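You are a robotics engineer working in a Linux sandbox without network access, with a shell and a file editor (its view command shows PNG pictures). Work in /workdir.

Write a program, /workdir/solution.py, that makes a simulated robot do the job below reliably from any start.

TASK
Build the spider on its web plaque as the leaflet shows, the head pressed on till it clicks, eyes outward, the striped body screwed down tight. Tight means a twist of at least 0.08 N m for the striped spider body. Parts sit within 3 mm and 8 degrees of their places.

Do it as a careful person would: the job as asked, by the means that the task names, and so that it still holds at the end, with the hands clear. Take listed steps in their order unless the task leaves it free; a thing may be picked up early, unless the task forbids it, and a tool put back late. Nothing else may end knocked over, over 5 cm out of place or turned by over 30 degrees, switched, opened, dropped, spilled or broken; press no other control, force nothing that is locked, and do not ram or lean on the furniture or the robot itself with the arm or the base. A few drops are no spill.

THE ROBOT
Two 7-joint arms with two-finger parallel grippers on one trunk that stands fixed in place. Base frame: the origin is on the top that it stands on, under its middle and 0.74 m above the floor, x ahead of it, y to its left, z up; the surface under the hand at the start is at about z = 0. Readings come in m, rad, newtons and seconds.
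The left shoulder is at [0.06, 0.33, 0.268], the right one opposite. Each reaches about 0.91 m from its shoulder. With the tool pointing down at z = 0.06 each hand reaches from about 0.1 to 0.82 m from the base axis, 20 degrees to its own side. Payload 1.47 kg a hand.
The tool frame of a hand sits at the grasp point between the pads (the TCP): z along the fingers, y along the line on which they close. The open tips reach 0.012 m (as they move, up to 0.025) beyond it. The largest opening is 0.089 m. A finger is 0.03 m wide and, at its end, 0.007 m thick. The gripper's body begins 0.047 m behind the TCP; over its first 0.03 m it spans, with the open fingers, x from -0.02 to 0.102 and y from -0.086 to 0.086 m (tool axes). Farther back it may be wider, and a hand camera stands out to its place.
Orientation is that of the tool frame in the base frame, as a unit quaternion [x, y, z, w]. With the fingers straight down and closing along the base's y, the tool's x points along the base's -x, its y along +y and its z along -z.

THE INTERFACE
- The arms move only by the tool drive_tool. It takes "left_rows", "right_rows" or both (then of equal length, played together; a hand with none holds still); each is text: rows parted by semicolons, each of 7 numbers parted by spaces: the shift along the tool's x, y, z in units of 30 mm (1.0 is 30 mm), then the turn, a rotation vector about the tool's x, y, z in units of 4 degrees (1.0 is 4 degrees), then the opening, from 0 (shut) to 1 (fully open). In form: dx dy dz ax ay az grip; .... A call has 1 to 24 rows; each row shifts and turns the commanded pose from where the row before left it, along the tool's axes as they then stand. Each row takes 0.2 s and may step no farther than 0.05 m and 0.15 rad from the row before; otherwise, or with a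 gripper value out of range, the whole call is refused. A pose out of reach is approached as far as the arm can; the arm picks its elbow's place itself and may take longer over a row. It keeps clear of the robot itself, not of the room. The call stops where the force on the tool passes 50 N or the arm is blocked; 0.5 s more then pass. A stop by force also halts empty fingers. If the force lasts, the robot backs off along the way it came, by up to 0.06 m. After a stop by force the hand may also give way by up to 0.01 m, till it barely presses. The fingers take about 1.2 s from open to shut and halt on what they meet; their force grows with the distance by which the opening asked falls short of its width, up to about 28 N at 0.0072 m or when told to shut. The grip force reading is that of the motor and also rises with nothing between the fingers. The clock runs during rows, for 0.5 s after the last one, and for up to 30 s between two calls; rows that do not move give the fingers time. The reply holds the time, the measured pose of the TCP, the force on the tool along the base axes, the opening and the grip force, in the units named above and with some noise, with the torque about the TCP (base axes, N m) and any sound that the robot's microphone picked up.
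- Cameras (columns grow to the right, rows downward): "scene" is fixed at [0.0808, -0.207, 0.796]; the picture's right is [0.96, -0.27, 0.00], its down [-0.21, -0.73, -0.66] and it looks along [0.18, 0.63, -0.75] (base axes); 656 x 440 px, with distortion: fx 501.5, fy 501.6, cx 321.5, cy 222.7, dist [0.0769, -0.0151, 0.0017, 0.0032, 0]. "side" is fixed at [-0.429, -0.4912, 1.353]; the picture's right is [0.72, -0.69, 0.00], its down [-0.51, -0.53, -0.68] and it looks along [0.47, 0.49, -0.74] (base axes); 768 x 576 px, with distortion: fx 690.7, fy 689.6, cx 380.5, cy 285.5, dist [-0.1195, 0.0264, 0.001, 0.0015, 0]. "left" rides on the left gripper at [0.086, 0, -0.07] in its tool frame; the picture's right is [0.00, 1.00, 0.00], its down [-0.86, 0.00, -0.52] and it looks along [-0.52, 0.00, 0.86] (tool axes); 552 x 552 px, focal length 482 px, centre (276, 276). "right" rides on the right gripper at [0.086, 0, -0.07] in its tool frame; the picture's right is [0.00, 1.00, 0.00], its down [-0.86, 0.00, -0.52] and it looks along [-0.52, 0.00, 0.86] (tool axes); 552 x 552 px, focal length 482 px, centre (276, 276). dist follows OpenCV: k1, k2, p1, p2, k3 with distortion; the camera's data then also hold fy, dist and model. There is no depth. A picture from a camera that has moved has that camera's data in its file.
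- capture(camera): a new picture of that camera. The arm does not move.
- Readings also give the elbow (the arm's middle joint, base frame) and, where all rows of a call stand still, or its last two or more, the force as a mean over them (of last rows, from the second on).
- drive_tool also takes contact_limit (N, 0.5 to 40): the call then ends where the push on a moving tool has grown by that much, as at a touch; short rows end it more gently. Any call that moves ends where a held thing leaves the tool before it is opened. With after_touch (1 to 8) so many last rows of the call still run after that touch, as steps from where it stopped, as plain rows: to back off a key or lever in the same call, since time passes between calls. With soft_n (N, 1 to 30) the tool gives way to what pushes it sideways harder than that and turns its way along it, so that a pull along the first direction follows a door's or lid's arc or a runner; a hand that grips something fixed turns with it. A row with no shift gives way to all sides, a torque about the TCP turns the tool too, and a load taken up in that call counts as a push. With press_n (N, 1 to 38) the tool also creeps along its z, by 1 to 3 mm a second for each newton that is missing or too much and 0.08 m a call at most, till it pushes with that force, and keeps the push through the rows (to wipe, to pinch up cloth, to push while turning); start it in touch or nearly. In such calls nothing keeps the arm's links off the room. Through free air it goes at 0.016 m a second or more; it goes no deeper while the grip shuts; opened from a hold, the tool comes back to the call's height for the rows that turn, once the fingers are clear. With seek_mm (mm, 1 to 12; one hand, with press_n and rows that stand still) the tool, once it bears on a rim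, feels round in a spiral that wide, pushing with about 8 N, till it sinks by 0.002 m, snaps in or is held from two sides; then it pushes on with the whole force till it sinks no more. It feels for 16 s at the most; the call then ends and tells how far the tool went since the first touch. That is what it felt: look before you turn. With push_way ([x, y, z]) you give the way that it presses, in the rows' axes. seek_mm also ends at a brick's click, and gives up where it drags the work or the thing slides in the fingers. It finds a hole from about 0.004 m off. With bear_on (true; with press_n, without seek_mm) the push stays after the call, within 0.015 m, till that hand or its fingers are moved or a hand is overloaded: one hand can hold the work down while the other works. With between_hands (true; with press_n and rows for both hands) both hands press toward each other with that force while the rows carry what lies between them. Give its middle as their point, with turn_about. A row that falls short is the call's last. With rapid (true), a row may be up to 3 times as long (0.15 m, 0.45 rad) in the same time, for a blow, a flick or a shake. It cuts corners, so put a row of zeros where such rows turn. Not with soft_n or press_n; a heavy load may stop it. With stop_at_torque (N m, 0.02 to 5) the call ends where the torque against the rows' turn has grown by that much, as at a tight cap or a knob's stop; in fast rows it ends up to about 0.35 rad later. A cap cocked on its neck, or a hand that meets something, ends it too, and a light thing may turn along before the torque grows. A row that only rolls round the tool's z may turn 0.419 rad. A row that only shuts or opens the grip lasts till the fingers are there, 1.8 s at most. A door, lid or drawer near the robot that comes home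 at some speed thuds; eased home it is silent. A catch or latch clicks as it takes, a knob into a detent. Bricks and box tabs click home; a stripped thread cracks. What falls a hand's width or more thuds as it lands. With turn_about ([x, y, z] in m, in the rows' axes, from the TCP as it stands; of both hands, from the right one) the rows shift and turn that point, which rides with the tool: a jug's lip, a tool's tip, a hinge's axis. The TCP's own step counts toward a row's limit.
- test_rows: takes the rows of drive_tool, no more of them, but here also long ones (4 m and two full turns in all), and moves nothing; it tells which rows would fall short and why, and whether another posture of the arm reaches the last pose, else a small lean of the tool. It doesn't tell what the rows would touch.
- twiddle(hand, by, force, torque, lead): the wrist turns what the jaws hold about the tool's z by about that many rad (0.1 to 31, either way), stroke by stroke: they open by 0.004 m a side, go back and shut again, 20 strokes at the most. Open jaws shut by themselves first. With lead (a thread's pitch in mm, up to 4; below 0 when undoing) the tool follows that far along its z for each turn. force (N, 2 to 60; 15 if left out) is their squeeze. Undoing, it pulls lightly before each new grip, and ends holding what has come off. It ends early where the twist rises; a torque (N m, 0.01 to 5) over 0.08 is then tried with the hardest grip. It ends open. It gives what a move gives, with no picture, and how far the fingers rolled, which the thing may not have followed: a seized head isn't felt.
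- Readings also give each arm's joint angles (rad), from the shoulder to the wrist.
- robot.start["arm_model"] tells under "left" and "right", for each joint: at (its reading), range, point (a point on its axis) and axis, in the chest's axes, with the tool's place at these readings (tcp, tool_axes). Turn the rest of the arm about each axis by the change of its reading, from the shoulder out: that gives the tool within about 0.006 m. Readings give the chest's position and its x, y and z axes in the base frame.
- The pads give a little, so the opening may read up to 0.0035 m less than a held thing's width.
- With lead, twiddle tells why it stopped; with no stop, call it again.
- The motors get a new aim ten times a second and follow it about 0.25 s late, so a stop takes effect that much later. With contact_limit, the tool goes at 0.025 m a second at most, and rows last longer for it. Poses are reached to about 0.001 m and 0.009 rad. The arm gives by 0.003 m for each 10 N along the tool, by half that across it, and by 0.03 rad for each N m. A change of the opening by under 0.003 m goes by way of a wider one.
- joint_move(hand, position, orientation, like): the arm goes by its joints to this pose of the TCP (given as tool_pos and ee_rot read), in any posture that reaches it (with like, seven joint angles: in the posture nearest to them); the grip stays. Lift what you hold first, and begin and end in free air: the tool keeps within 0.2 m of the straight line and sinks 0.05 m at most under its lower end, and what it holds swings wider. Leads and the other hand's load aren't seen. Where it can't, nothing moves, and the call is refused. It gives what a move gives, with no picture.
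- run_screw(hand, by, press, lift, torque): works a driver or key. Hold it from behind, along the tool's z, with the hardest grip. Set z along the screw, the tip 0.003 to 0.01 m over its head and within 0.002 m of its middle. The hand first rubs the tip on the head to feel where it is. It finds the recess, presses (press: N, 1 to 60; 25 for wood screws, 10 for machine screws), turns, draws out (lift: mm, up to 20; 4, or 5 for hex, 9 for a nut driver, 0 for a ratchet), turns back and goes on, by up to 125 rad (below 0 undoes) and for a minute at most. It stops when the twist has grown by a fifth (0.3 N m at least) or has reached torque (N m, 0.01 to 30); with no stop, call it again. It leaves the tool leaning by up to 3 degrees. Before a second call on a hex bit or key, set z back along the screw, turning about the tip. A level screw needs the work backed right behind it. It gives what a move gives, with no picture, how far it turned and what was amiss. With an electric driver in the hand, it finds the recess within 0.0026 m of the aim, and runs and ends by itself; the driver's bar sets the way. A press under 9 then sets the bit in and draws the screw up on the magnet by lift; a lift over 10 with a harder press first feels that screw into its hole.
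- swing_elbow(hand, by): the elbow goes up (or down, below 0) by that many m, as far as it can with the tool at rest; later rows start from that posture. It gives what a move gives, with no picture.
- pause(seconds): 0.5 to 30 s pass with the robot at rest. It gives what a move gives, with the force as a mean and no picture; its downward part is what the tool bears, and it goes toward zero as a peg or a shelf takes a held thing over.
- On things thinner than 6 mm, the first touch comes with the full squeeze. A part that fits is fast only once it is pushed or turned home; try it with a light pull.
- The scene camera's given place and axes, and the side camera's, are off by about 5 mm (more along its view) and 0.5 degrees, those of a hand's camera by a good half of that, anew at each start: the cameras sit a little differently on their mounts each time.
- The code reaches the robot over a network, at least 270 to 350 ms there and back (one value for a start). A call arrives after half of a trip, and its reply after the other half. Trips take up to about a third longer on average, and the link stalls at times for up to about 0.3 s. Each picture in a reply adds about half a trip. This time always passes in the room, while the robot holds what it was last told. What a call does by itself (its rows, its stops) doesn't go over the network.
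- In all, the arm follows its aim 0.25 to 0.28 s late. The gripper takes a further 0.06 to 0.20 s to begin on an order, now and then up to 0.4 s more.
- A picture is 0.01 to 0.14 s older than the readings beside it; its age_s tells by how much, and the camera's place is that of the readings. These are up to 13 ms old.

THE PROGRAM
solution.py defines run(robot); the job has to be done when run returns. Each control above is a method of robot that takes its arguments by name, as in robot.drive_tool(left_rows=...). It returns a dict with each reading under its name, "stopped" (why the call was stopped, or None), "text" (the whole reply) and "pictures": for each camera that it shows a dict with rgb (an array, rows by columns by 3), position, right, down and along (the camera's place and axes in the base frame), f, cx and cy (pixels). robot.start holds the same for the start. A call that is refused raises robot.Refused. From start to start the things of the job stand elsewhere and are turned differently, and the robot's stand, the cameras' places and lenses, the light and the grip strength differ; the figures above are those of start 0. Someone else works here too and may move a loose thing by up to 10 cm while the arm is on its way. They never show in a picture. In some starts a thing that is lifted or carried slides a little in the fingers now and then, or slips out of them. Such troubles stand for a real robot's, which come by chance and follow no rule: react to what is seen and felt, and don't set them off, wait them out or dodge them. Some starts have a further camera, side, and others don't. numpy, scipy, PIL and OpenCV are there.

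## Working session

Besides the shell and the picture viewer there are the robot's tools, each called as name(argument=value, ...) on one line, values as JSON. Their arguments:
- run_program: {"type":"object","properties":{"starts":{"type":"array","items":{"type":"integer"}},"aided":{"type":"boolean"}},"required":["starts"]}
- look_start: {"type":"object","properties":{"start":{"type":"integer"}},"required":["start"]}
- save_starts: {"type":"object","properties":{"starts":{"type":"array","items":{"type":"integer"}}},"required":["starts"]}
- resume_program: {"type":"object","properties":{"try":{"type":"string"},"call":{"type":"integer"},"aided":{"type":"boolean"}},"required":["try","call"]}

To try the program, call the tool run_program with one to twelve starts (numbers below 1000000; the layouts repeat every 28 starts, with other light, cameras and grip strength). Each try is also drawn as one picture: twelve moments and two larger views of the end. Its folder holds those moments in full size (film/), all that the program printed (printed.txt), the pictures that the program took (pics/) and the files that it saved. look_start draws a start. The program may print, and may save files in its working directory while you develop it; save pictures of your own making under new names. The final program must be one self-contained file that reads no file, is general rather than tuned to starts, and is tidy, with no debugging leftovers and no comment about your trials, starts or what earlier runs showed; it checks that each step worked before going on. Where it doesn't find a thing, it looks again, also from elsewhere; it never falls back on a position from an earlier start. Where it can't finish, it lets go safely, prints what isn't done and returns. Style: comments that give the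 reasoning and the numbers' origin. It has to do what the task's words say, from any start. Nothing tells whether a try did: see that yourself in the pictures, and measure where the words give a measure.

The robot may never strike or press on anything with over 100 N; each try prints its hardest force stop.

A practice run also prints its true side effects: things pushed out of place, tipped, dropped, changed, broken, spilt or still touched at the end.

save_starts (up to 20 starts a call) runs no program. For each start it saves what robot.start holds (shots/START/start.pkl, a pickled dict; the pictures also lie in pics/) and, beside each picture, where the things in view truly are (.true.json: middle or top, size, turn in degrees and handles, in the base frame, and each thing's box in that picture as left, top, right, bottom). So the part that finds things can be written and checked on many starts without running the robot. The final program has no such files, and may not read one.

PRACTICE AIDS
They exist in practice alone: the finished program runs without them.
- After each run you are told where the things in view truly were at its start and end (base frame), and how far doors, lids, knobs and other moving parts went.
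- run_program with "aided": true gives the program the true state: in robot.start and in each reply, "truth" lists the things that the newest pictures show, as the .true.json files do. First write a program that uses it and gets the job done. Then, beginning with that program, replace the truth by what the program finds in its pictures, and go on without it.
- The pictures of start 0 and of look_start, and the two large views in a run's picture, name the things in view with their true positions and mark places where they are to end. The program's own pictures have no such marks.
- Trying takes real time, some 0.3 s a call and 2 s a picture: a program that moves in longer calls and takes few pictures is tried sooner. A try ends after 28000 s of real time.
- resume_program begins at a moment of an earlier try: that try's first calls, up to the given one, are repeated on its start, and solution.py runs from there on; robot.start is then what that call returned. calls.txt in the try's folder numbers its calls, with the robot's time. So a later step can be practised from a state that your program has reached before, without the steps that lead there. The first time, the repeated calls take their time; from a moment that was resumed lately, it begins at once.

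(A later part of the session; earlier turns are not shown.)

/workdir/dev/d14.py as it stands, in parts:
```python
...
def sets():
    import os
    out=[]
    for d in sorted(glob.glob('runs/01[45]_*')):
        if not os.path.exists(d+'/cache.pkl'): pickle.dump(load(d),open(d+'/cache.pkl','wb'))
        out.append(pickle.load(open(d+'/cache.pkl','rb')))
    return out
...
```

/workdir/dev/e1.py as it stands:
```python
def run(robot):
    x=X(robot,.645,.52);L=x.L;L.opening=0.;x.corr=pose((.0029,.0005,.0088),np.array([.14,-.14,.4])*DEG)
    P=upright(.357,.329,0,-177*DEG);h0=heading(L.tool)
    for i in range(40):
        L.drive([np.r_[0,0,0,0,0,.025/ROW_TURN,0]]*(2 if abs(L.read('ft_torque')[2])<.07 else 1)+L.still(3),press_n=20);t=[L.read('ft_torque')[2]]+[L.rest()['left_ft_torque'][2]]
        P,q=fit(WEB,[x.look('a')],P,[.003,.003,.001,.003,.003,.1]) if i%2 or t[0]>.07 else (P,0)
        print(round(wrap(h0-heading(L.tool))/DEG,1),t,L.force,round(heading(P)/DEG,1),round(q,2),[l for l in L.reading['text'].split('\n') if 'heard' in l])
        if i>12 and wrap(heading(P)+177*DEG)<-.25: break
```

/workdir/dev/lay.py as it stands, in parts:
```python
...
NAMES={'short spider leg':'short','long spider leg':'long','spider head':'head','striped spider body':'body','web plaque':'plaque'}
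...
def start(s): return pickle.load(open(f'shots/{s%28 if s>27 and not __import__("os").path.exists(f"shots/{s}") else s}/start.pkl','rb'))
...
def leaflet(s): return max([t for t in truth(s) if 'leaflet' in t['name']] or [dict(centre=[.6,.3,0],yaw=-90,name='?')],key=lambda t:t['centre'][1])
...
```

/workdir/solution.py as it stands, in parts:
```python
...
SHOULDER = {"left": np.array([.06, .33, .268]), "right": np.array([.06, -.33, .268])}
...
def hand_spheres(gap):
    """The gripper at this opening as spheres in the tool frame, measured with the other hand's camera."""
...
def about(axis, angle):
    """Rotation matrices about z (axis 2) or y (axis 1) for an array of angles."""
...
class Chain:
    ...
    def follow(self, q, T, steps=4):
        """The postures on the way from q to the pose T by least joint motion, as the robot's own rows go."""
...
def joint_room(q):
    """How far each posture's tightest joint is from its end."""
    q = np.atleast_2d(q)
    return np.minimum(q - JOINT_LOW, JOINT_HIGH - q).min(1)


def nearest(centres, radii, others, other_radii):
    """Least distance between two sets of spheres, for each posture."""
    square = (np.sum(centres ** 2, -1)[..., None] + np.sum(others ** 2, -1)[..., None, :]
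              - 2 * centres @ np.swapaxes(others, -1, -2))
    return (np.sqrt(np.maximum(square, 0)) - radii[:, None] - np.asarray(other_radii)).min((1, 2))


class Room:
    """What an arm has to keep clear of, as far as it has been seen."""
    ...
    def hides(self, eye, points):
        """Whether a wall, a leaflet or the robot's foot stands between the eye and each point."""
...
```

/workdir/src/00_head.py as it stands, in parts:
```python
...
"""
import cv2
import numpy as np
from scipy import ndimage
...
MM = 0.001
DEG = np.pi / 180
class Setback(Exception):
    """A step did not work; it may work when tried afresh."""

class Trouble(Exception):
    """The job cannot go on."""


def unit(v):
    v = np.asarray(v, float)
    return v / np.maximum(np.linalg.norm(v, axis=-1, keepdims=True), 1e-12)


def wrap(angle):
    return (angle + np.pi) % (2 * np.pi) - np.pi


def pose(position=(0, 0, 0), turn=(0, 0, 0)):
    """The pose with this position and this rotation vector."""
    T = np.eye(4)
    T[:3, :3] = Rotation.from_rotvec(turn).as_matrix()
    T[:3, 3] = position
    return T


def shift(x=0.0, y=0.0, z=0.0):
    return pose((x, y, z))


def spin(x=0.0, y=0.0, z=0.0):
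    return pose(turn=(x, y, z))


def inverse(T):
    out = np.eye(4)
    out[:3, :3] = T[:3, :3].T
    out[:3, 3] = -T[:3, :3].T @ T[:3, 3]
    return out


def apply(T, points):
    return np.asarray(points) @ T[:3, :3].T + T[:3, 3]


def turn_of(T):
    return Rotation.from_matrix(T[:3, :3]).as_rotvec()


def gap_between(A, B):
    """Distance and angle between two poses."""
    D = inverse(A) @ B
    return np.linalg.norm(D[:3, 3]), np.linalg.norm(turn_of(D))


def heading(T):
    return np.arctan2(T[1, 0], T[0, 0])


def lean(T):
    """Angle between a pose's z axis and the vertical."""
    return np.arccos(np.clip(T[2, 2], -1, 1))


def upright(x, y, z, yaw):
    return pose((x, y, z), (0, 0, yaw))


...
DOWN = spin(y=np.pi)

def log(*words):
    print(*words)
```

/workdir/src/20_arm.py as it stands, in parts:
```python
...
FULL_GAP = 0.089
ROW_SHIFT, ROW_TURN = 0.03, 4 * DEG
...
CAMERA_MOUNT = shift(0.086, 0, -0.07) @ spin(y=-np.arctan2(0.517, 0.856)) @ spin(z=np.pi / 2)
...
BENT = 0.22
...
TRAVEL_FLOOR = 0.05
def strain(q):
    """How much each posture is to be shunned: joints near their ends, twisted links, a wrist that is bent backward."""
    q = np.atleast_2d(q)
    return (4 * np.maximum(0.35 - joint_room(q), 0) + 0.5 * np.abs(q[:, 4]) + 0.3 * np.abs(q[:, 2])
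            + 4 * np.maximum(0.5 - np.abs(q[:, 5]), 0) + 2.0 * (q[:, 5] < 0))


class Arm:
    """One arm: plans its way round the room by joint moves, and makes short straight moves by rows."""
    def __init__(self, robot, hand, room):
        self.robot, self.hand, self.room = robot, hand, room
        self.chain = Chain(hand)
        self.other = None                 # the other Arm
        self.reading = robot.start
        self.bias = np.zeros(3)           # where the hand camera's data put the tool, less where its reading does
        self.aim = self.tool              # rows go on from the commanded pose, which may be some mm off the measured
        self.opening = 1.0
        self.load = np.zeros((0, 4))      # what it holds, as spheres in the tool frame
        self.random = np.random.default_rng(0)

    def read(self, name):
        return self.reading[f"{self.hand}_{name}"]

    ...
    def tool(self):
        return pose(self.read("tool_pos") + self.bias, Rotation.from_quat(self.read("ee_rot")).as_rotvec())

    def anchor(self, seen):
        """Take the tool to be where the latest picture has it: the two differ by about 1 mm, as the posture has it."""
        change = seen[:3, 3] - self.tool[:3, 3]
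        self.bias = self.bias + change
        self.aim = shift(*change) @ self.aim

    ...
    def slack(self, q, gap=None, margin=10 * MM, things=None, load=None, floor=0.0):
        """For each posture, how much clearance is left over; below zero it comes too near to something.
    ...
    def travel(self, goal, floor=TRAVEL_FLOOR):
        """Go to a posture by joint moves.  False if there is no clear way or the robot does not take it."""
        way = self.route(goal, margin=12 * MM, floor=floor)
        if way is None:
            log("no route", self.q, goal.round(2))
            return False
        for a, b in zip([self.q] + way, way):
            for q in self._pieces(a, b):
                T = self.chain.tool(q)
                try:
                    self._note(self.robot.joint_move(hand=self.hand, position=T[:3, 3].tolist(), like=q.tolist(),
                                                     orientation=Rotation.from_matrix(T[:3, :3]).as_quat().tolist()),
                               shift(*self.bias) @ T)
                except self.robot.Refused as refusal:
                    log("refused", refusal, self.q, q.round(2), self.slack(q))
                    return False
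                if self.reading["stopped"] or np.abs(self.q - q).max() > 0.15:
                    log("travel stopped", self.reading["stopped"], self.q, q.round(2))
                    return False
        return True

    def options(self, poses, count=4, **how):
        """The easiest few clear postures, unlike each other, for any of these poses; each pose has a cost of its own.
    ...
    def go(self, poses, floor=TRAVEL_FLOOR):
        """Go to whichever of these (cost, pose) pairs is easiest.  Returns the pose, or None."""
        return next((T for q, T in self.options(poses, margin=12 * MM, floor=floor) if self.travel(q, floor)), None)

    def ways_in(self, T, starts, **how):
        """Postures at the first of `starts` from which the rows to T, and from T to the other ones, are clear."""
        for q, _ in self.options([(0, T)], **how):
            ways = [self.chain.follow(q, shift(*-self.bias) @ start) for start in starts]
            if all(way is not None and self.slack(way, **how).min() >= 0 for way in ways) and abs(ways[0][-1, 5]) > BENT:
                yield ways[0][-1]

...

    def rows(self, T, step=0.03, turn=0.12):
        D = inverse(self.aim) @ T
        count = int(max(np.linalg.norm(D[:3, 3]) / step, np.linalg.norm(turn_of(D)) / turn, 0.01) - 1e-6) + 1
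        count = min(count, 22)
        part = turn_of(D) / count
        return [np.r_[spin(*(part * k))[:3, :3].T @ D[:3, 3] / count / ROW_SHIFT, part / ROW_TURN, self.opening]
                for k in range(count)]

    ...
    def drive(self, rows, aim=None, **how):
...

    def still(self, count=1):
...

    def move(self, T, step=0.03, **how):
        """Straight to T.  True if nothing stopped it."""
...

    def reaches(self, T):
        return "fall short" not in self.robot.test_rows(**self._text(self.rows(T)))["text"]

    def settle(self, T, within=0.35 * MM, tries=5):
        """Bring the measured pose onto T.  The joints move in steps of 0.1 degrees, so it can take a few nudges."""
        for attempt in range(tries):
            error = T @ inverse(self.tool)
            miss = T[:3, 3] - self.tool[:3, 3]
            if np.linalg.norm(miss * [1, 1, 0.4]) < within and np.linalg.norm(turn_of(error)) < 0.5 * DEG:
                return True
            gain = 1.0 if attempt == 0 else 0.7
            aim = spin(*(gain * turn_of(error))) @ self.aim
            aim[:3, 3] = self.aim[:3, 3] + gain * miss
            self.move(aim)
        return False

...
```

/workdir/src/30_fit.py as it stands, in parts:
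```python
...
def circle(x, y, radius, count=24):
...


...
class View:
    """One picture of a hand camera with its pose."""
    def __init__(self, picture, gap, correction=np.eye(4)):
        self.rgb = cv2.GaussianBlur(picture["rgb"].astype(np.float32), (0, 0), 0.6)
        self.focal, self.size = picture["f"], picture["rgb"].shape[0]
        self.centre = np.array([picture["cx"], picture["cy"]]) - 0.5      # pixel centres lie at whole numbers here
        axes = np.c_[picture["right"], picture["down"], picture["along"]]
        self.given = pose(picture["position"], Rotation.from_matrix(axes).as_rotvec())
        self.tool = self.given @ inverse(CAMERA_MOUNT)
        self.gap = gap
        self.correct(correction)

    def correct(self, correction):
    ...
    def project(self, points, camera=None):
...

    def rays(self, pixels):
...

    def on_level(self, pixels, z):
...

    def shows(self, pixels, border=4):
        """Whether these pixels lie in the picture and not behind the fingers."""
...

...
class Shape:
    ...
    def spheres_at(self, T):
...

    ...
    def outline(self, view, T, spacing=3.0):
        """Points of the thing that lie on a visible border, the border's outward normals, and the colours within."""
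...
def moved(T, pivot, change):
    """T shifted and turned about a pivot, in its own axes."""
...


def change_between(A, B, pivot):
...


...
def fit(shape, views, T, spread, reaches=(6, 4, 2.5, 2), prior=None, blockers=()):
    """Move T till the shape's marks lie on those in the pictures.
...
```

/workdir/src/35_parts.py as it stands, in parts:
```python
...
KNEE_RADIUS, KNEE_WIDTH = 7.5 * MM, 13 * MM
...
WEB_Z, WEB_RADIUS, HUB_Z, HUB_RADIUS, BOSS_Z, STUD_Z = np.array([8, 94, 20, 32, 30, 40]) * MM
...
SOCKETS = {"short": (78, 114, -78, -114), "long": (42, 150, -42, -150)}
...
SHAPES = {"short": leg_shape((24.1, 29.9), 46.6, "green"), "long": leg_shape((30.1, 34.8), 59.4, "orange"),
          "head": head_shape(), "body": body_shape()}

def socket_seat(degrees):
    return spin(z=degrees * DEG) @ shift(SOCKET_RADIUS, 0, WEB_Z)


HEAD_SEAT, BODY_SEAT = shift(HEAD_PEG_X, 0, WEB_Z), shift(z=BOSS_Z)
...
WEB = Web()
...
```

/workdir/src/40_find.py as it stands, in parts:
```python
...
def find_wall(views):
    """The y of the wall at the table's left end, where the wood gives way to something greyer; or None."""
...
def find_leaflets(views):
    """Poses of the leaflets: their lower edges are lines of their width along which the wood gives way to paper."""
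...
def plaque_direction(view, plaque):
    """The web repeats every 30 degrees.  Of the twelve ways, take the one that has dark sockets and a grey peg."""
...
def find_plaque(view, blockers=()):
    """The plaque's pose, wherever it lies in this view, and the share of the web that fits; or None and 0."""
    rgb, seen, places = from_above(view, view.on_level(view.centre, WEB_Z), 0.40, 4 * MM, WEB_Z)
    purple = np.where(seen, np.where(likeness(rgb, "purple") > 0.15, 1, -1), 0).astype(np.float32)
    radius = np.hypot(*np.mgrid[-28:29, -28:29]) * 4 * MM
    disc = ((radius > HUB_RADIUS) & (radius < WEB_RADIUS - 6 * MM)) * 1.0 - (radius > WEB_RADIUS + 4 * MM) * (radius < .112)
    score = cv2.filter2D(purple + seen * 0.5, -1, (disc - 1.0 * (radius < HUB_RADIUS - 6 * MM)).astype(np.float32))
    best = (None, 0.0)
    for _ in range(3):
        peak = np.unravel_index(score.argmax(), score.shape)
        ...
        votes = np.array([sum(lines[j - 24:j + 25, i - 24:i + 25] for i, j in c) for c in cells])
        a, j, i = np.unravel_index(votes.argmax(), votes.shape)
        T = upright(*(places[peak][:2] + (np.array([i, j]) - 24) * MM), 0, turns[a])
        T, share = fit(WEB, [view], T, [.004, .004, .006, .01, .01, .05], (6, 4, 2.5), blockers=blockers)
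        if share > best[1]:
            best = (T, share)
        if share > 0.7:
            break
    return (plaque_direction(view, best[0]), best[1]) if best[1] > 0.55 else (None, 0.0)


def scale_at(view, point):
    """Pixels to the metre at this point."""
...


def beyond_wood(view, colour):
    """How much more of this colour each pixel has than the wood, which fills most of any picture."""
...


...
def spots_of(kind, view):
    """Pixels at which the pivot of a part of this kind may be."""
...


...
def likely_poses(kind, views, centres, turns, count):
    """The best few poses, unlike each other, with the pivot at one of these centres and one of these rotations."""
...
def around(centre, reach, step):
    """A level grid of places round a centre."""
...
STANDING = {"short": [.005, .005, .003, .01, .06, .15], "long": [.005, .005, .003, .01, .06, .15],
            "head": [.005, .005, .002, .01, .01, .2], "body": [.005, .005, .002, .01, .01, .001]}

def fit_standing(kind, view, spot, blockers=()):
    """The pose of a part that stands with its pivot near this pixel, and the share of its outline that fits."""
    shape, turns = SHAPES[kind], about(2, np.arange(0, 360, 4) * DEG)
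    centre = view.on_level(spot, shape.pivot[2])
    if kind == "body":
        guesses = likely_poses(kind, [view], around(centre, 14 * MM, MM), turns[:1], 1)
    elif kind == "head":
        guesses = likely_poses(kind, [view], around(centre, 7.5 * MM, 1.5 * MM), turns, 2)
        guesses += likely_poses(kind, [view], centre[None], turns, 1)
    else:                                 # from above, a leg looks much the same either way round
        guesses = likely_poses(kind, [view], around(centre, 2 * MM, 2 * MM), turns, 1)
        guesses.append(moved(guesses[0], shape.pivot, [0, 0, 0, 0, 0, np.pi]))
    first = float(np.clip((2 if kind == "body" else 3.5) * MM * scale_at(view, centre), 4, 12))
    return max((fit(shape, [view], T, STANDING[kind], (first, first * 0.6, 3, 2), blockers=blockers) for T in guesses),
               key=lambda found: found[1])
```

```bash
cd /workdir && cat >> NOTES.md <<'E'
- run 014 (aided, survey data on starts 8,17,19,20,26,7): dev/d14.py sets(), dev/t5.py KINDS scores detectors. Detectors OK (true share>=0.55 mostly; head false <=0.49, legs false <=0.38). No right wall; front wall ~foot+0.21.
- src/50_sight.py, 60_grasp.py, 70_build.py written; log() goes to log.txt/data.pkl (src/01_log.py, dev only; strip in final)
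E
python3 - <<'E'
p='src/00_head.py';s=open(p).read()
s=s.replace('''

def log(*words):
    print(*words)
''','')
open(p,'w').write(s)
open('src/01_log.py','w').write('''

import pickle, time as _time
np.set_printoptions(precision=3, suppress=True, linewidth=200)
_T0 = _time.time()
_N = [0]
def six(T): return np.r_[T[:3, 3] * 1000, turn_of(T) / DEG].round(1)
def log(*words, **data):
    with open("log.txt", "a") as f:
        if data:
            view = data.get("view")
            if view is not None:
                data["view"] = dict(picture=view.picture, gap=view.gap, correction=inverse(view.given) @ view.camera)
            with open("data.pkl", "ab") as g:
                pickle.dump((words[0], data), g)
            words = (f"[{_N[0]}]",) + words
            _N[0] += 1
        print(f"{_time.time() - _T0:5.0f}", *[round(w, 3) if isinstance(w, float) else w for w in words], file=f)
''')
p='src/30_fit.py';s=open(p).read()
s=s.replace('''        self.rgb = cv2.GaussianBlur(''','''        self.picture = picture  # log
        self.rgb = cv2.GaussianBlur(''')
open(p,'w').write(s)

p='src/20_arm.py';s=open(p).read()
a=s.index('    def ways_in(');b=s.index('    def rows(')
s=s[:a]+'''    def clear_to(self, T, q=None, **how):
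        """The posture at T if the rows from the posture q (or from here) to T are clear, else None."""
        way = self.chain.follow(self.q if q is None else q, shift(*-self.bias) @ T)
        return way[-1] if way is not None and self.slack(way, **how).min() >= 0 else None

    def ways_in(self, poses, around, **how):
        """Ways to work at one of these (cost, pose) pairs, the easiest first.

        `around` gives for a pose those from which the hand comes and to which it leaves by rows.  Each way is the
        posture at the first of these, and the pose.
        """
        poses = sorted(poses, key=lambda p: p[0])
        for first in range(0, len(poses), 12):
            for q, T in self.options(poses[first:first + 12], count=6, **how):
                ends = [self.clear_to(other, q, **how) for other in around(T)]
                if all(end is not None for end in ends) and abs(ends[0][5]) > BENT:
                    yield ends[0], T

    def enter(self, poses, around, **how):
        """Go to where one of these ways begins.  Gives its pose, or None."""
        return next((T for q, T in islice(self.ways_in(poses, around, **how), 5) if self.travel(q)), None)

    def _note(self, reply, aim=None):
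        self.reading = reply
        self.aim = self.tool if aim is None or reply["stopped"] else aim
        if reply["stopped"]:  # log
            log("stopped", reply["time"], reply["stopped"], self.tool[:3, 3], self.force, self.gap)
        if self.gap < self.least_gap:
            raise Slipped("it slipped out of the fingers")
        return reply

'''+s[b:]
s=s.replace('''        self.random = np''','''        self.least_gap = -np.inf          # with the fingers nearer than this, the load is gone
        self.random = np''')
s=s.replace('''                if self.reading["stopped"] or np.abs(self.q - q).max() > 0.15:
''','''                # Unlike readings can stand for the same posture, so the links' places are compared.
                links = self.chain.spheres([self.q, q], np.zeros((1, 4)))[0]
                if self.reading["stopped"] or np.abs(links[0] - links[1]).max() > 0.04:
''')
a=s.index('    def reaches(');b=s.index('    def settle(')
s=s[:a]+s[b:]
s=s.replace("within=0.35 * MM, tries=5","within=0.6 * MM, tries=2")
open(p,'w').write(s)
p='src/00_head.py';s=open(p).read()
s=s.replace('''class Trouble(''','''class Slipped(Setback):
    """What the fingers held is gone."""


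class Trouble(''').replace('import cv2\n','from itertools import islice, product\n\nimport cv2\n')
open(p,'w').write(s)

p='src/40_find.py';s=open(p).read()
s=s.replace('''    return (plaque_direction(view, best[0]), best[1]) if best[1] > 0.55 else (None, 0.0)
''','''    return best[0] if best[1] > 0.55 else None
''').replace('''"""The plaque's pose, wherever it lies in this view, and the share of the web that fits; or None and 0."""''','''"""The web's pose, wherever it lies in this view, but for turns by 30 degrees; or None."""''')
a=s.index('def fit_standing(')
s=s[:a]+'''def best_fit(kind, views, guesses, spread, blockers):
    """The best of the fits that start from these guesses, and the share of its outline that fits."""
    scale = scale_at(views[-1], apply(guesses[0], SHAPES[kind].pivot))
    first = float(np.clip((2 if kind == "body" else 3.5) * MM * scale, 4, 12))
    return max((fit(SHAPES[kind], views, T, spread, (first, first * 0.6, 3, 2), blockers=blockers) for T in guesses),
               key=lambda found: found[1])


def fit_resting(kind, view, spot, blockers=()):
    """The pose of a part that rests on the table with its pivot near this pixel, and the share that fits."""
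    pivot, turns = SHAPES[kind].pivot, about(2, np.arange(0, 360, 4) * DEG)
    centre = view.on_level(spot, pivot[2])
    if kind == "body":
        guesses = likely_poses(kind, [view], around(centre, 14 * MM, MM), turns[:1], 1)
    elif kind == "head":
        guesses = likely_poses(kind, [view], around(centre, 7.5 * MM, 1.5 * MM), turns, 2)
        guesses += likely_poses(kind, [view], centre[None], turns, 1)
    else:                                 # from above, a leg looks much the same either way round
        guesses = likely_poses(kind, [view], around(centre, 2 * MM, 2 * MM), turns, 1)
        guesses.append(moved(guesses[0], pivot, [0, 0, 0, 0, 0, np.pi]))
    found = [best_fit(kind, [view], guesses, STANDING[kind], blockers)]
    if kind in SOCKETS and found[0][1] < 0.7:
        for side in (-1, 1):
            guesses = likely_poses(kind, [view], around(view.on_level(spot, KNEE_WIDTH / 2), 2 * MM, 2 * MM),
                                   turns @ spin(x=side * np.pi / 2)[:3, :3], 1)
            found.append(best_fit(kind, [view], guesses, [.005, .002, .005, .06, .15, .06], blockers))
    return max(found, key=lambda f: f[1])


def fit_anyhow(kind, views, spots, blockers=()):
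    """The pose of a part that lies in any way, from its pivot's pixels in several views, and the share that fits."""
    across = [np.eye(3) - np.outer(ray, ray) for ray in (unit(v.rays(spot)) for v, spot in zip(views, spots))]
    centre = np.linalg.lstsq(np.vstack(across), np.concatenate([A @ v.eye for A, v in zip(across, views)]), rcond=None)[0]
    steps, count = {"body": ((-4, 0, 4), 800), "head": ((-2.5, 0, 2.5), 4000)}.get(kind, ((0,), 30000))
    centres = centre + np.array(list(product(steps, repeat=3))) * MM
    guesses = likely_poses(kind, views, centres, Rotation.random(count, 0).as_matrix(), 5)
    return best_fit(kind, views, guesses, [.005] * 3 + [.3] * 3, blockers)
'''
open(p,'w').write(s)
E
cat > src/50_sight.py <<'E'


# ---------------------------------------------------------------------------------------------------------------
# Looking round, and keeping track of what has been seen
# ---------------------------------------------------------------------------------------------------------------

# The leaflet's order: head, short legs, long legs, body.
SEATS = ([("head", HEAD_SEAT)] + [(kind, socket_seat(a)) for kind in ("short", "long") for a in SOCKETS[kind]]
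         + [("body", BODY_SEAT)])
BODY = len(SEATS) - 1
# Least share of its outline that a part shows when it is really there; other dark things come up to about this.
LIKELY = {"short": 0.4, "long": 0.42, "head": 0.55, "body": 0.45}
HUB_SPHERES = np.vstack([np.c_[circle(0, 0, 24 * MM, 24), np.full((24, 2), (12 * MM, 9 * MM))],
                         np.c_[circle(0, 0, WEB_RADIUS - 4 * MM, 72), np.full((72, 2), 4 * MM)],
                         np.array([(0, 0, 20, 15), (0, 0, 35, 6)]) * MM])
TABLE = np.stack(np.meshgrid(np.arange(-0.04, 0.68, 0.005), np.arange(-0.25, 0.95, 0.005), [0.0]), -1)[:, :, 0]


class Part:
    """A loose part as it was last seen."""

    def __init__(self, kind, T, share):
        self.kind, self.T, self.share = kind, T, share
        self.sightings = []               # (view, pixel of the pivot)
        self.failed = []                  # tool poses at which taking it did not work

    @property
    def centre(self):
        return apply(self.T, SHAPES[self.kind].pivot)


class Sight:
    """What the camera on the working hand has found out."""

    def __init__(self, robot, arm, room):
        self.robot, self.arm, self.room = robot, arm, room
        self.correction = np.eye(4)       # the camera's true place on its mount
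        self.plaque = None
        self.loose = []
        self.seated = []                  # numbers of the SEATS that are filled
        self.bare = np.zeros(TABLE.shape[:2], bool)
        self.overviews = [View(robot.start["pictures"][h], robot.start[f"{h}_finger_gap"]) for h in ("left", "right")]
        self.measure_room()

    def measure_room(self):
        """Find the wall and the leaflets.  Till they are seen, they are taken to be as near as they can be."""
        centres, radii, _ = self.arm.chain.spheres(self.arm.q, hand_spheres(self.arm.gap))
        self.room.wall = find_wall(self.overviews) or (centres[0, :, 1] + radii).max() + 0.025
        self.room.leaflets = find_leaflets(self.overviews)
        self.room.front = min([leaflet[0, 3] for leaflet in self.room.leaflets], default=0.45) + 0.18
        log("room", self.room.wall, [six(T) for T in self.room.leaflets])

    def mounted(self, plaque=None):
        """Shapes and poses of the parts on the plaque."""
        return [(SHAPES[SEATS[i][0]], (self.plaque if plaque is None else plaque) @ SEATS[i][1]) for i in self.seated]

    def things(self, but=None):
        """Spheres of all that stands on the table."""
        spheres = [SHAPES[p.kind].spheres_at(p.T) for p in self.loose if p is not but and p.share > LIKELY[p.kind]]
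        if self.plaque is not None:
            spheres += [shape.spheres_at(T) for shape, T in self.mounted()]
            spheres.append(np.c_[apply(self.plaque, HUB_SPHERES[:, :3]), HUB_SPHERES[:, 3]])
        return np.vstack(spheres + [np.zeros((0, 4))])

    def on_plaque(self, point):
        return np.linalg.norm((point - self.plaque[:3, 3])[:2]) < WEB_RADIUS

    def look(self):
        view = View(self.robot.capture(camera=self.arm.hand)["pictures"][self.arm.hand], self.arm.gap, self.correction)
        self.arm.anchor(view.tool)
        return view

    def look_at(self, target, distance, azimuths=(), tilt=31, aside=(0, 0)):
        """A view of the target, if it can be from about one of these directions and this tilt (degrees); or None.

        `aside` turns the camera so that the target lies so many degrees to the right of and above the middle.
        """
        self.room.things = self.things()
        back = spin(z=np.pi / 2) @ shift(z=-distance) @ spin(-aside[1] * DEG, -aside[0] * DEG)
        for farther in (0, 0.06, 0.14):
            poses = []
            for a, t in product(np.arange(12) * 30 * DEG + sum(azimuths[:1]), (-15, 0, 15, 31, 42)):
                camera = shift(*target) @ spin(z=a) @ spin(y=-t * DEG) @ DOWN @ shift(z=-farther) @ back
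                if not self.room.hides(camera[:3, 3], np.asarray(target) + (0, 0, 0.01)):
                    off = min([abs(wrap(a - wanted)) for wanted in azimuths], default=0)
                    poses.append((2.5 * off + abs(t - tilt) / 12, camera @ inverse(CAMERA_MOUNT)))
            if self.arm.go(poses) is not None:
                return self.look()
        return None

    # The plaque

    def direction(self, view, web):
        """The plaque's pose from its web's.  Once parts are on it, they tell which way it points."""
        if not self.seated:
            return plaque_direction(view, web)
        return max((web @ spin(z=30 * k * DEG) for k in range(12)), key=lambda way: sum(
            fit(shape, [view], T, [.001] * 3 + [.03] * 3, (3, 2))[1] for shape, T in self.mounted(way)[:5]))

    def track_plaque(self, view, held=()):
        """Bring the plaque's pose up to date.  False if the view does not show it about where it was."""
        T, share = fit(WEB, [view], self.plaque, [.004, .004, .001, .003, .003, .04], (12, 7, 4, 2.5),
                       prior=upright(*self.plaque[:2, 3], 0, heading(self.plaque)), blockers=self.mounted() + list(held))
        log("track", six(inverse(self.plaque) @ T), share, view=view, plaque=T, seated=list(self.seated))
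        if share > 0.55:
            self.plaque = T
        return share > 0.55

    def locate_plaque(self, held=None):
        """Find the plaque afresh, and give a view of all of it.  `held` is the shape and pose of what is in the hand."""
        for attempt in range(8):
            place = self.plaque[:3, 3] + (0.08 * np.r_[circle(0, 0, 1, 3)[attempt % 3], 0] if attempt > 3 else 0)
            view = self.look_at(place, 0.3 if attempt < 2 else 0.4, tilt=15, aside=(0, 0 if held is None else 15),
                                azimuths=(attempt * 2.0,)[:attempt])
            web = view and find_plaque(view, [] if held is None else [(held[0], view.tool @ held[1])])
            log("locate", web is not None and six(web), view=view)
            if web is not None:
                near = np.linalg.norm((web[:3, 3] - place)[:2]) < 0.04
                self.plaque = self.direction(view, web)
                if near and self.track_plaque(view, [] if held is None else [(held[0], view.tool @ held[1])]):
                    return view
        raise Trouble("the plaque is not to be found")

    def calibrate(self):
        """Find the camera's true place from three views of the web, which must stay where it is meanwhile."""
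        for _ in range(4):
            views, first = [], heading(self.arm.tool) + np.pi
            way = -1 if self.arm.q[6] < 0 else 1              # the way that the wrist has room to turn
            for turn, tilt, aside in ((0, 31, (-8, 4)), (1.6, 5, (8, 4)), (3.1, 31, (0, 8))):
                view = self.look_at(self.plaque[:3, 3], 0.22, (first - way * turn,), tilt, aside)
                web = view and find_plaque(view)
                if web is None or np.linalg.norm((web - self.plaque)[:2, 3]) > 0.02:
                    break
                views.append(view)
                self.plaque = upright(*web[:2, 3], 0, heading(web))
            else:
                correction, web, miss = calibrate(views, self.plaque)
                log("calibrated", six(correction), six(web), miss, view=views[1])
                if miss < 0.4 and np.abs(correction[:2, 3]).max() < 0.01:
                    self.correction, self.plaque = correction, self.direction(views[1], web)
                    for view in self.overviews[:1] + self.overviews[2:]:
                        view.correct(correction)
                    return
            self.locate_plaque()
        raise Trouble("the camera could not be checked against the web")

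    # The loose parts

    def notice(self, view):
        """Bring the list of loose parts and the map of the bare table up to date."""
        pixels = view.project(TABLE)
        seen = view.shows(pixels) & (np.linalg.norm(TABLE - view.eye, axis=2) < 0.6)
        wood = cv2.remap(beyond_wood(view, "orange"), pixels.astype(np.float32), None, cv2.INTER_LINEAR)
        self.bare[seen] = (wood[seen] > -0.2) & (wood[seen] < 0.4)
        known, found = list(self.mounted()), []
        for kind in ("body", "short", "long", "head"):
            shape = SHAPES[kind]
            for spot in spots_of(kind, view) if self.wanted(kind) else ():
                place = view.on_level(spot, shape.pivot[2])
                # A patch on something that is already accounted for is no further part.
                taken = [np.linalg.norm(view.project(apply(T, other.pivot)) - spot) / scale_at(view, place)
                         < (0.03 if other is SHAPES["body"] else 0.016 if kind == "head" else 0.009) for other, T in known]
                if any(taken) or self.room.hides(view.eye, place) or np.linalg.norm(place - view.eye) > 0.65:
                    continue
                part = Part(kind, *fit_resting(kind, view, spot, self.mounted()))
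                part.sightings.append((view, spot))
                found.append(part)
                if part.share > LIKELY[kind]:
                    known.append((shape, part.T))
        for old in list(self.loose):
            same = [p for p in found if p.kind == old.kind and np.linalg.norm(
                p.sightings[0][1] - view.project(old.centre)) < 0.018 * scale_at(view, old.centre)]
            plain = view.shows(view.project(old.centre + np.c_[circle(0, 0, .03, 8), np.zeros(8)])).all()
            if same:
                new = max(same, key=lambda p: p.share)
                found = [p for p in found if p not in same]
                old.sightings += new.sightings
                if plain or new.share > old.share + 0.1:
                    old.T, old.share = new.T, new.share
            elif plain and not self.room.hides(view.eye, old.centre):
                self.loose.remove(old)
        self.loose += found
        self.room.things = self.things()
        log("notice", [(p.kind, round(p.share, 2), *(p.centre * 1000).round().astype(int).tolist()) for p in self.loose if p.share > .3 and view.shows(view.project(p.centre))], view=view, loose=[(p.kind, p.T, p.share) for p in self.loose])

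    def wanted(self, kind):
        """How many parts of this kind are still to be put on."""
        return sum(k == kind and i not in self.seated for i, (k, _) in enumerate(SEATS))

    def all_found(self):
        return all(sum(p.kind == kind and p.share > LIKELY[kind] for p in self.loose) >= self.wanted(kind) for kind in SHAPES)

    def sweep(self, near, distance=0.42, radius=1.0):
        """Views that cover the table between them, from one place outward."""
        cells = TABLE[::5, ::5].reshape(-1, 3)
        away = np.linalg.norm(cells - near, axis=1)
        reach = np.linalg.norm((cells - SHOULDER[self.arm.hand])[:, :2], axis=1)
        unseen = (self.room.free(cells) > 0) & (reach > 0.08) & (reach < 0.7) & (away < radius)
        apart = np.linalg.norm(cells[:, None] - cells, axis=2)
        while unseen.sum() > 8:
            worth = (apart < 0.35 * distance) @ (unseen * np.exp(-away / 0.15))
            best = np.argmax(worth * unseen)
            unseen &= apart[best] > 0.05
            view = self.look_at(cells[best], distance, tilt=12, aside=(0, 5))
            if view:
                covered = view.shows(view.project(cells + (0, 0, 0.02)), 35) & ~self.room.hides(view.eye, cells + (0, 0, 0.02))
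                unseen &= ~(covered & (np.linalg.norm(cells - view.eye, axis=1) < 1.4 * distance))
                yield view

    def survey(self):
        """Find the plaque, calibrate the camera on it, and find the parts round it."""
        # The kit lies before its leaflet, which is the one next to the wall.
        middle = np.array([0.3, max([leaflet[1, 3] for leaflet in self.room.leaflets], default=0.3), 0])
        for view in self.sweep(middle):
            self.overviews.append(view)
            self.plaque = find_plaque(view)
            if self.plaque is not None:
                break
        else:
            raise Trouble("the plaque is not to be found")
        self.calibrate()
        for view in self.overviews[:1] + self.overviews[2:]:
            self.notice(view)
        for view in self.sweep(self.plaque[:3, 3]):
            self.overviews.append(view)
            self.notice(view)
            if self.all_found():
                break
        self.measure_room()

    def search(self, near, distance, radius=1.0):
        """Look for parts that are not where they were."""
        for view in self.sweep(np.r_[near[:2], 0], distance, radius):
            self.notice(view)
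            if self.all_found():
                break

    def examine(self, part):
        """Look at a part closely, from several sides if need be.  True if its pose is then sure."""
        part.sightings = []
        sides = (heading(part.T) + np.pi,) if part.kind == "head" else ()
        for attempt in range(3):
            if part.kind in SOCKETS and attempt == 0:         # only from the side is the peg plainly unlike the foot
                sides = (heading(part.T) + np.pi / 2, heading(part.T) - np.pi / 2)
            view = self.look_at(part.centre, 0.2, sides, aside=(0, 6))
            if view is None:
                return False
            if self.on_plaque(part.centre):
                self.track_plaque(view)
            self.notice(view)
            if part not in self.loose:
                return False
            side_on = part.kind not in SOCKETS or abs(unit(view.eye - part.centre) @ part.T[:3, 1]) > 0.25
            if part.share > 0.7 and side_on and lean(part.T) < 0.3 and not self.on_plaque(part.centre):
                return True
            if len(part.sightings) > 1:
                views, spots = zip(*part.sightings)
                again = best_fit(part.kind, views, [part.T], [.005] * 3 + [.1] * 3, self.mounted())
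                part.T, part.share = max(again, fit_anyhow(part.kind, views, spots, self.mounted()), key=lambda f: f[1])
                log("anyhow", six(part.T), part.share, again[1])
                if part.share > (0.6 if attempt < 2 else 0.45):
                    return True
            facing = heading(view.tool) + np.pi
            sides = (facing + 1.8, facing - 1.8)
        return False
E
cat > src/60_grasp.py <<'E'


# ---------------------------------------------------------------------------------------------------------------
# Ways to hold the parts
# ---------------------------------------------------------------------------------------------------------------

# Across the grip: the part's width, the opening to come down with, and the one to let go with between its neighbours.
WIDTH = {"short": KNEE_WIDTH, "long": KNEE_WIDTH, "head": 27.8 * MM, "body": 54 * MM}
OPEN = {"short": 30 * MM, "long": 30 * MM, "head": 44 * MM, "body": 72 * MM}
RELEASE = {"short": 19 * MM, "long": 19 * MM, "head": 36 * MM, "body": 64 * MM}
# The TCP stands so far above a part's pivot that the fingertips reach about 6 mm past it.
RISE = {"short": 18.5 * MM, "long": 18.5 * MM, "head": 17.5 * MM, "body": 16.5 * MM}
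# What a detour by way of a free spot on the table costs, in the units of a posture's strain.
DETOUR = 7.0


class Grasp:
    """The tool's pose in a part's frame as the fingers come down (`at`) and once they have shut (`held`)."""

    def __init__(self, cost, at, held=None, direct=False):
        self.cost, self.at, self.held = cost, at, at if held is None else held
        self.direct = direct              # whether the part can be put in its place when held so


def leg_grasps(kind):
    """By the knee's flat sides, or, if the leg lies on one of these, by its round ones."""
    knee, out = shift(*SHAPES[kind].pivot), []
    for pitch, flip in product(range(-180, 180, 15), (0, 1)):
        # The pads sit 7 mm toward the foot, where the neighbouring legs are farther off.  Unflipped, the camera sees the peg.
        held = spin(y=pitch * DEG) @ shift(7 * MM, 0, RISE[kind]) @ spin(z=flip * np.pi) @ DOWN
        for roll in (0, -14, 14, -27, 27):                    # the pads square the light leg up as they shut
            out.append(Grasp(1.5 * flip + abs(roll) / 12, knee @ spin(x=roll * DEG) @ held, knee @ held, abs(pitch) <= 30))
    for side, roll in product((-1, 1), (35, 45)):
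        # Square to the line that halves the knee's bend, and with the tips just short of the bars.
        tips = spin(y=6.5 * DEG) @ shift(0, -side * 3 * MM) @ spin(x=side * roll * DEG)
        at = knee @ tips @ shift(0, -side * 7 * MM, 22.5 * MM) @ spin(z=side * np.pi / 2) @ DOWN
        out.append(Grasp(6.0, at))
    return out


def ball_grasps(kind):
    """Across the widest ring of the head or the body."""
    middle, out = shift(*SHAPES[kind].pivot), []
    for yaw, pitch, roll, off in product(range(0, 360, 30), range(-180, 180, 15), (0, -20, 20), (0, -7, 7)):
        at = middle @ spin(z=yaw * DEG) @ spin(y=pitch * DEG) @ spin(x=roll * DEG) @ shift(off * MM, 0, RISE[kind]) @ DOWN
        cost = abs(roll) / 15 + abs(off) / 7
        if kind == "body":
            out.append(Grasp(cost, at, direct=pitch == roll == off == 0))
        else:                             # by the cheeks, 2 mm off the hub; best with the camera before the eyes
            cost += {180: 0, 0: 1.5}.get(yaw, 1 if yaw % 180 in (30, 150) else 3)
            out.append(Grasp(cost, shift(2 * MM) @ at, direct=yaw % 180 == 0 and roll == 0 and abs(pitch) <= 15))
    return out


GRASPS = {kind: leg_grasps(kind) if kind in SOCKETS else ball_grasps(kind) for kind in SHAPES}


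def slant(tool):
    """Angle between the fingers and straight down."""
    return np.pi - lean(tool)


def levelled(T, pivot, angle=np.pi):
    """T turned about the pivot toward upright by the shortest way, by this angle at the most."""
    axis = np.cross(T[:3, 2], (0, 0, 1)) + 1e-9 * T[:3, 1]
    centre = apply(T, pivot)
    return shift(*centre) @ pose(turn=unit(axis) * min(lean(T), angle)) @ shift(*-centre) @ T
E
cat > src/70_build.py <<'E'


# ---------------------------------------------------------------------------------------------------------------
# The job
# ---------------------------------------------------------------------------------------------------------------

# A part is measured in the hand this high over its seat: lower down, the grey hub behind it would blur its outline.
HOVER = 0.05
# How far above its seat each part begins to enter, and the push that takes it home (the head clicks at about 14 N).
ENTRY = {"short": HUB_Z - WEB_Z, "long": HUB_Z - WEB_Z, "head": HUB_Z - WEB_Z, "body": STUD_Z - BOSS_Z}
PUSH = {"short": 6, "long": 6, "head": 20, "body": 5}
# The body drops over its stud till this much is left for the thread.  It is tightened to well over the 0.08 N m asked.
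THREAD, TWIST = 4.5 * MM, 0.2


def over(T):
    return [shift(z=HOVER) @ T]


def back_and_up(T):
    return [T @ shift(z=-HOVER), shift(z=HOVER) @ T]


class Builder:
    """The left arm builds the spider; the kit lies before it, mostly out of the right arm's reach."""

    def __init__(self, robot):
        self.room = Room()
        self.arm, self.idle = Arm(robot, "left", self.room), Arm(robot, "right", self.room)
        self.arm.other, self.idle.other = self.idle, self.arm
        self.sight = Sight(robot, self.arm, self.room)
        self.kind, self.held = None, None         # what is in the hand, and its pose in the tool frame
        self.refusals = 0                         # how often it would not go into its place when held as it is
        self.lost = None                          # where a part was when it went missing
        self.tight = False

    # Holding

    def hold(self, kind, held):
        self.kind, self.held = kind, held
        self.arm.load = np.zeros((0, 4)) if kind is None else SHAPES[kind].spheres_at(held)
        self.arm.least_gap = -np.inf if kind is None else 0.5 * WIDTH[kind]

    def let_go(self, gap):
        self.hold(None, None)
        self.arm.grip(gap)

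    def measure_hold(self, view):
        """See how the part sits in the fingers: it may have turned as they shut, or slid since."""
        shape, T = SHAPES[self.kind], view.tool @ self.held
        found = fit(shape, [view], T, [.002, .001, .002, .02, .1, .1 if self.kind == "head" else .02], (9, 6, 4, 2.5, 2))
        if found[1] < 0.7:
            centre = shift(*apply(self.held, shape.pivot))
            guesses = [view.tool @ centre @ shift(x, 0, z) @ spin(y=a) @ inverse(centre) @ self.held
                       for x, z, a in product((-4 * MM, 4 * MM), (0, 5 * MM), (-0.3, 0, 0.3))]
            other = best_fit(self.kind, [view], guesses, [.004] * 3 + [.2] * 3, ())
            found = other if other[1] > found[1] + 0.08 else found
        log("hold", self.kind, change_between(T, found[0], shape.pivot) * np.r_[[1000] * 3, [1 / DEG] * 3], found[1], self.arm.gap, view=view, kind=self.kind, T=found[0])
        if found[1] < 0.35:
            self.refusals += 1
            raise Setback("it does not sit in the fingers as it should")
        self.hold(self.kind, inverse(view.tool) @ found[0])

    def rise(self):
        """Up from among the things on the table, or back along the fingers if there is no room above."""
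        arm = self.arm
        spheres = np.vstack([hand_spheres(arm.gap), arm.load])
        short = TRAVEL_FLOOR + 0.012 - (apply(arm.tool, spheres[:, :3])[:, 2] - spheres[:, 3]).min()
        if short > 0.005:
            ways = [shift(z=short) @ arm.tool, arm.tool @ shift(z=-short)]
            free = [T for T in ways if arm.clear_to(T, margin=0, things=np.zeros((0, 4)), floor=-1) is not None]
            arm.move((free or ways[1:])[0], step=0.015)

    # Taking a part

    def at_seat(self, kind):
        """How clearances are reckoned on the plaque.  The spheres stand 2 mm proud of the legs' flat sides."""
        return dict(gap=RELEASE[kind], margin=-3 * MM, things=self.sight.things(), load=np.zeros((0, 4)), floor=WEB_Z + 4 * MM)

    def seat_poses(self, number, held):
        """Tool poses that put a part that is held so into this seat; the body goes on any way round."""
        kind, seat = SEATS[number]
        return [(0, self.sight.plaque @ seat @ spin(z=a * DEG) @ inverse(held)) for a in range(0, 360, 30 if kind == "body" else 360)]

    def choose(self, kind):
        """A loose part of this kind whose pose is sure.  One that has fallen on the plaque comes first."""
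        sight = self.sight
        for distance in (0.42, 0.3, 0.24, None):
            tried = []
            while True:
                parts = [p for p in sight.loose if p.kind == kind and p not in tried]
                if not parts or len(tried) == 6:
                    break
                part = max(parts, key=lambda p: min(p.share, 0.6) - 0.05 * len(p.failed)
                           + 0.2 * sight.on_plaque(p.centre) - 0.05 * np.linalg.norm(p.centre - self.arm.tool[:3, 3]))
                likely = part.share > LIKELY[kind]
                if sight.examine(part):
                    return part
                tried.append(part)
                if likely and part not in sight.loose:
                    sight.search(part.centre, 0.36, radius=0.2)
            if distance:
                sight.search(sight.plaque[:3, 3], distance)
        raise Trouble(f"no {NAMES[kind]} is to be found")

    def grasp_poses(self, part, number, how):
        """The tool poses at which a part might be taken, each with its cost and its grasp."""
        arm, kind, shape = self.arm, part.kind, SHAPES[part.kind]
        hand, things = hand_spheres(how["gap"]), how["things"]
        column = arm.chain.spheres(arm.q, hand)
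        column = np.c_[column[0][0], column[1]][column[2] == 0]
        seat_costs, out = {}, []
        for grasp in GRASPS[kind]:
            T = part.T @ grasp.at
            centres = apply(T, hand[:, :3])[None]
            if (slant(T) > 58 * DEG or self.room.distance(centres, hand[:, 3], how["floor"]) < how["margin"]
                    or nearest(centres, hand[:, 3], column[:, :3], column[:, 3]) < 12 * MM
                    or nearest(centres, hand[:, 3], things[:, :3], things[:, 3]) < how["margin"]):
                continue
            # If it cannot go straight to its seat, the part is stood up on a free spot and taken anew.
            after = DETOUR + max(slant(grasp.held) - 45 * DEG, 0) * 8
            if grasp.direct and kind == SEATS[number][0]:
                key = 0 if kind == "body" else grasp.held.round(6).tobytes()
                if key not in seat_costs:
                    ways = arm.ways_in(self.seat_poses(number, inverse(grasp.held)), over, **self.at_seat(kind))
                    seat_costs[key] = min([strain(q)[0] for q, _ in islice(ways, 2)], default=np.inf)
                after = min(after, seat_costs[key] + 5 * slant(grasp.held))
            shunned = sum(6 * (gap_between(T, other)[1] < 25 * DEG) for other in part.failed)
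            out.append((grasp.cost + 4 * slant(T) + after + shunned, T, grasp))
        return out

    def fetch(self, part, number):
        """Take a part and lift it."""
        arm, sight, kind, shape = self.arm, self.sight, part.kind, SHAPES[part.kind]
        things = sight.things(but=part)
        for opening, margin in ((OPEN[kind], 2.5 * MM), (RELEASE[kind] + 3 * MM, -2 * MM)):
            floor = (WEB_Z if sight.on_plaque(part.centre) else 0) + 2.5 * MM - margin
            how = dict(gap=opening, margin=margin, things=things, floor=floor)
            poses = self.grasp_poses(part, number, how)
            if abs(arm.opening * FULL_GAP - opening) > MM:
                arm.grip(opening)
            T = arm.enter([p[:2] for p in poses], back_and_up, **how)
            if T is not None:
                break
        else:
            part.failed.append(np.eye(4))
            raise Setback("there is no way to it")
        cost, _, grasp = next(p for p in poses if p[1] is T)
        view = sight.look()
        seen, share = best_fit(kind, [view], [part.T], STANDING[kind] if lean(part.T) < 0.3 else [.002] * 3 + [.05] * 3, sight.mounted())
        log("fetch", kind, six(part.T), "cost", cost, "slant", slant(T) / DEG, "grasp", six(grasp.held), "q", arm.q, "change", six(inverse(part.T) @ seen), share, view=view, kind=kind, T=seen)
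        if share < 0.35:
            part.failed.append(T)
            raise Setback("it is not where it was")
        part.T, T = seen, seen @ grasp.at
        part.failed.append(T)
        arm.move(T, step=0.01, contact_limit=5)
        if arm.reading["stopped"] and gap_between(arm.tool, T)[0] > 2.5 * MM:
            arm.move(arm.tool @ shift(z=-HOVER))
            raise Setback("the fingers met something")
        if not arm.reading["stopped"]:
            arm.settle(T, within=1.2 * MM if grasp.cost < 6 else 0.5 * MM)
        arm.grip(0)
        log("shut", arm.gap, six(inverse(T) @ arm.tool), arm.force)
        if abs(arm.gap - WIDTH[kind]) > 5 * MM + (grasp.cost >= 6) * 6 * MM:
            arm.grip(opening)
            arm.move(arm.tool @ shift(z=-HOVER))
            raise Setback("the fingers missed it")
        sight.loose.remove(part)
        self.room.things = sight.things()
        self.hold(kind, inverse(grasp.held))
        self.refusals = 0 if grasp.direct and kind == SEATS[number][0] else 2
        arm.move(shift(z=HOVER) @ arm.tool, step=0.015)

    # Standing it up on the table

    def free_spots(self):
        """The best few bare places on the table, well clear of the robot's foot, the wall and the leaflet."""
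        sight, things = self.sight, self.sight.things()
        room = np.minimum(ndimage.distance_transform_edt(ndimage.binary_closing(sight.bare)) * 0.005, 0.06)[::3, ::3].ravel()
        cells = TABLE[::3, ::3].reshape(-1, 3)
        room = np.minimum(room, np.linalg.norm(cells[:, None, :2] - things[:, :2], axis=2).min(1) - 0.01)
        room = np.minimum(room, np.linalg.norm(cells - sight.plaque[:3, 3], axis=1) - WEB_RADIUS)
        reach = np.linalg.norm((cells - SHOULDER["left"])[:, :2], axis=1)
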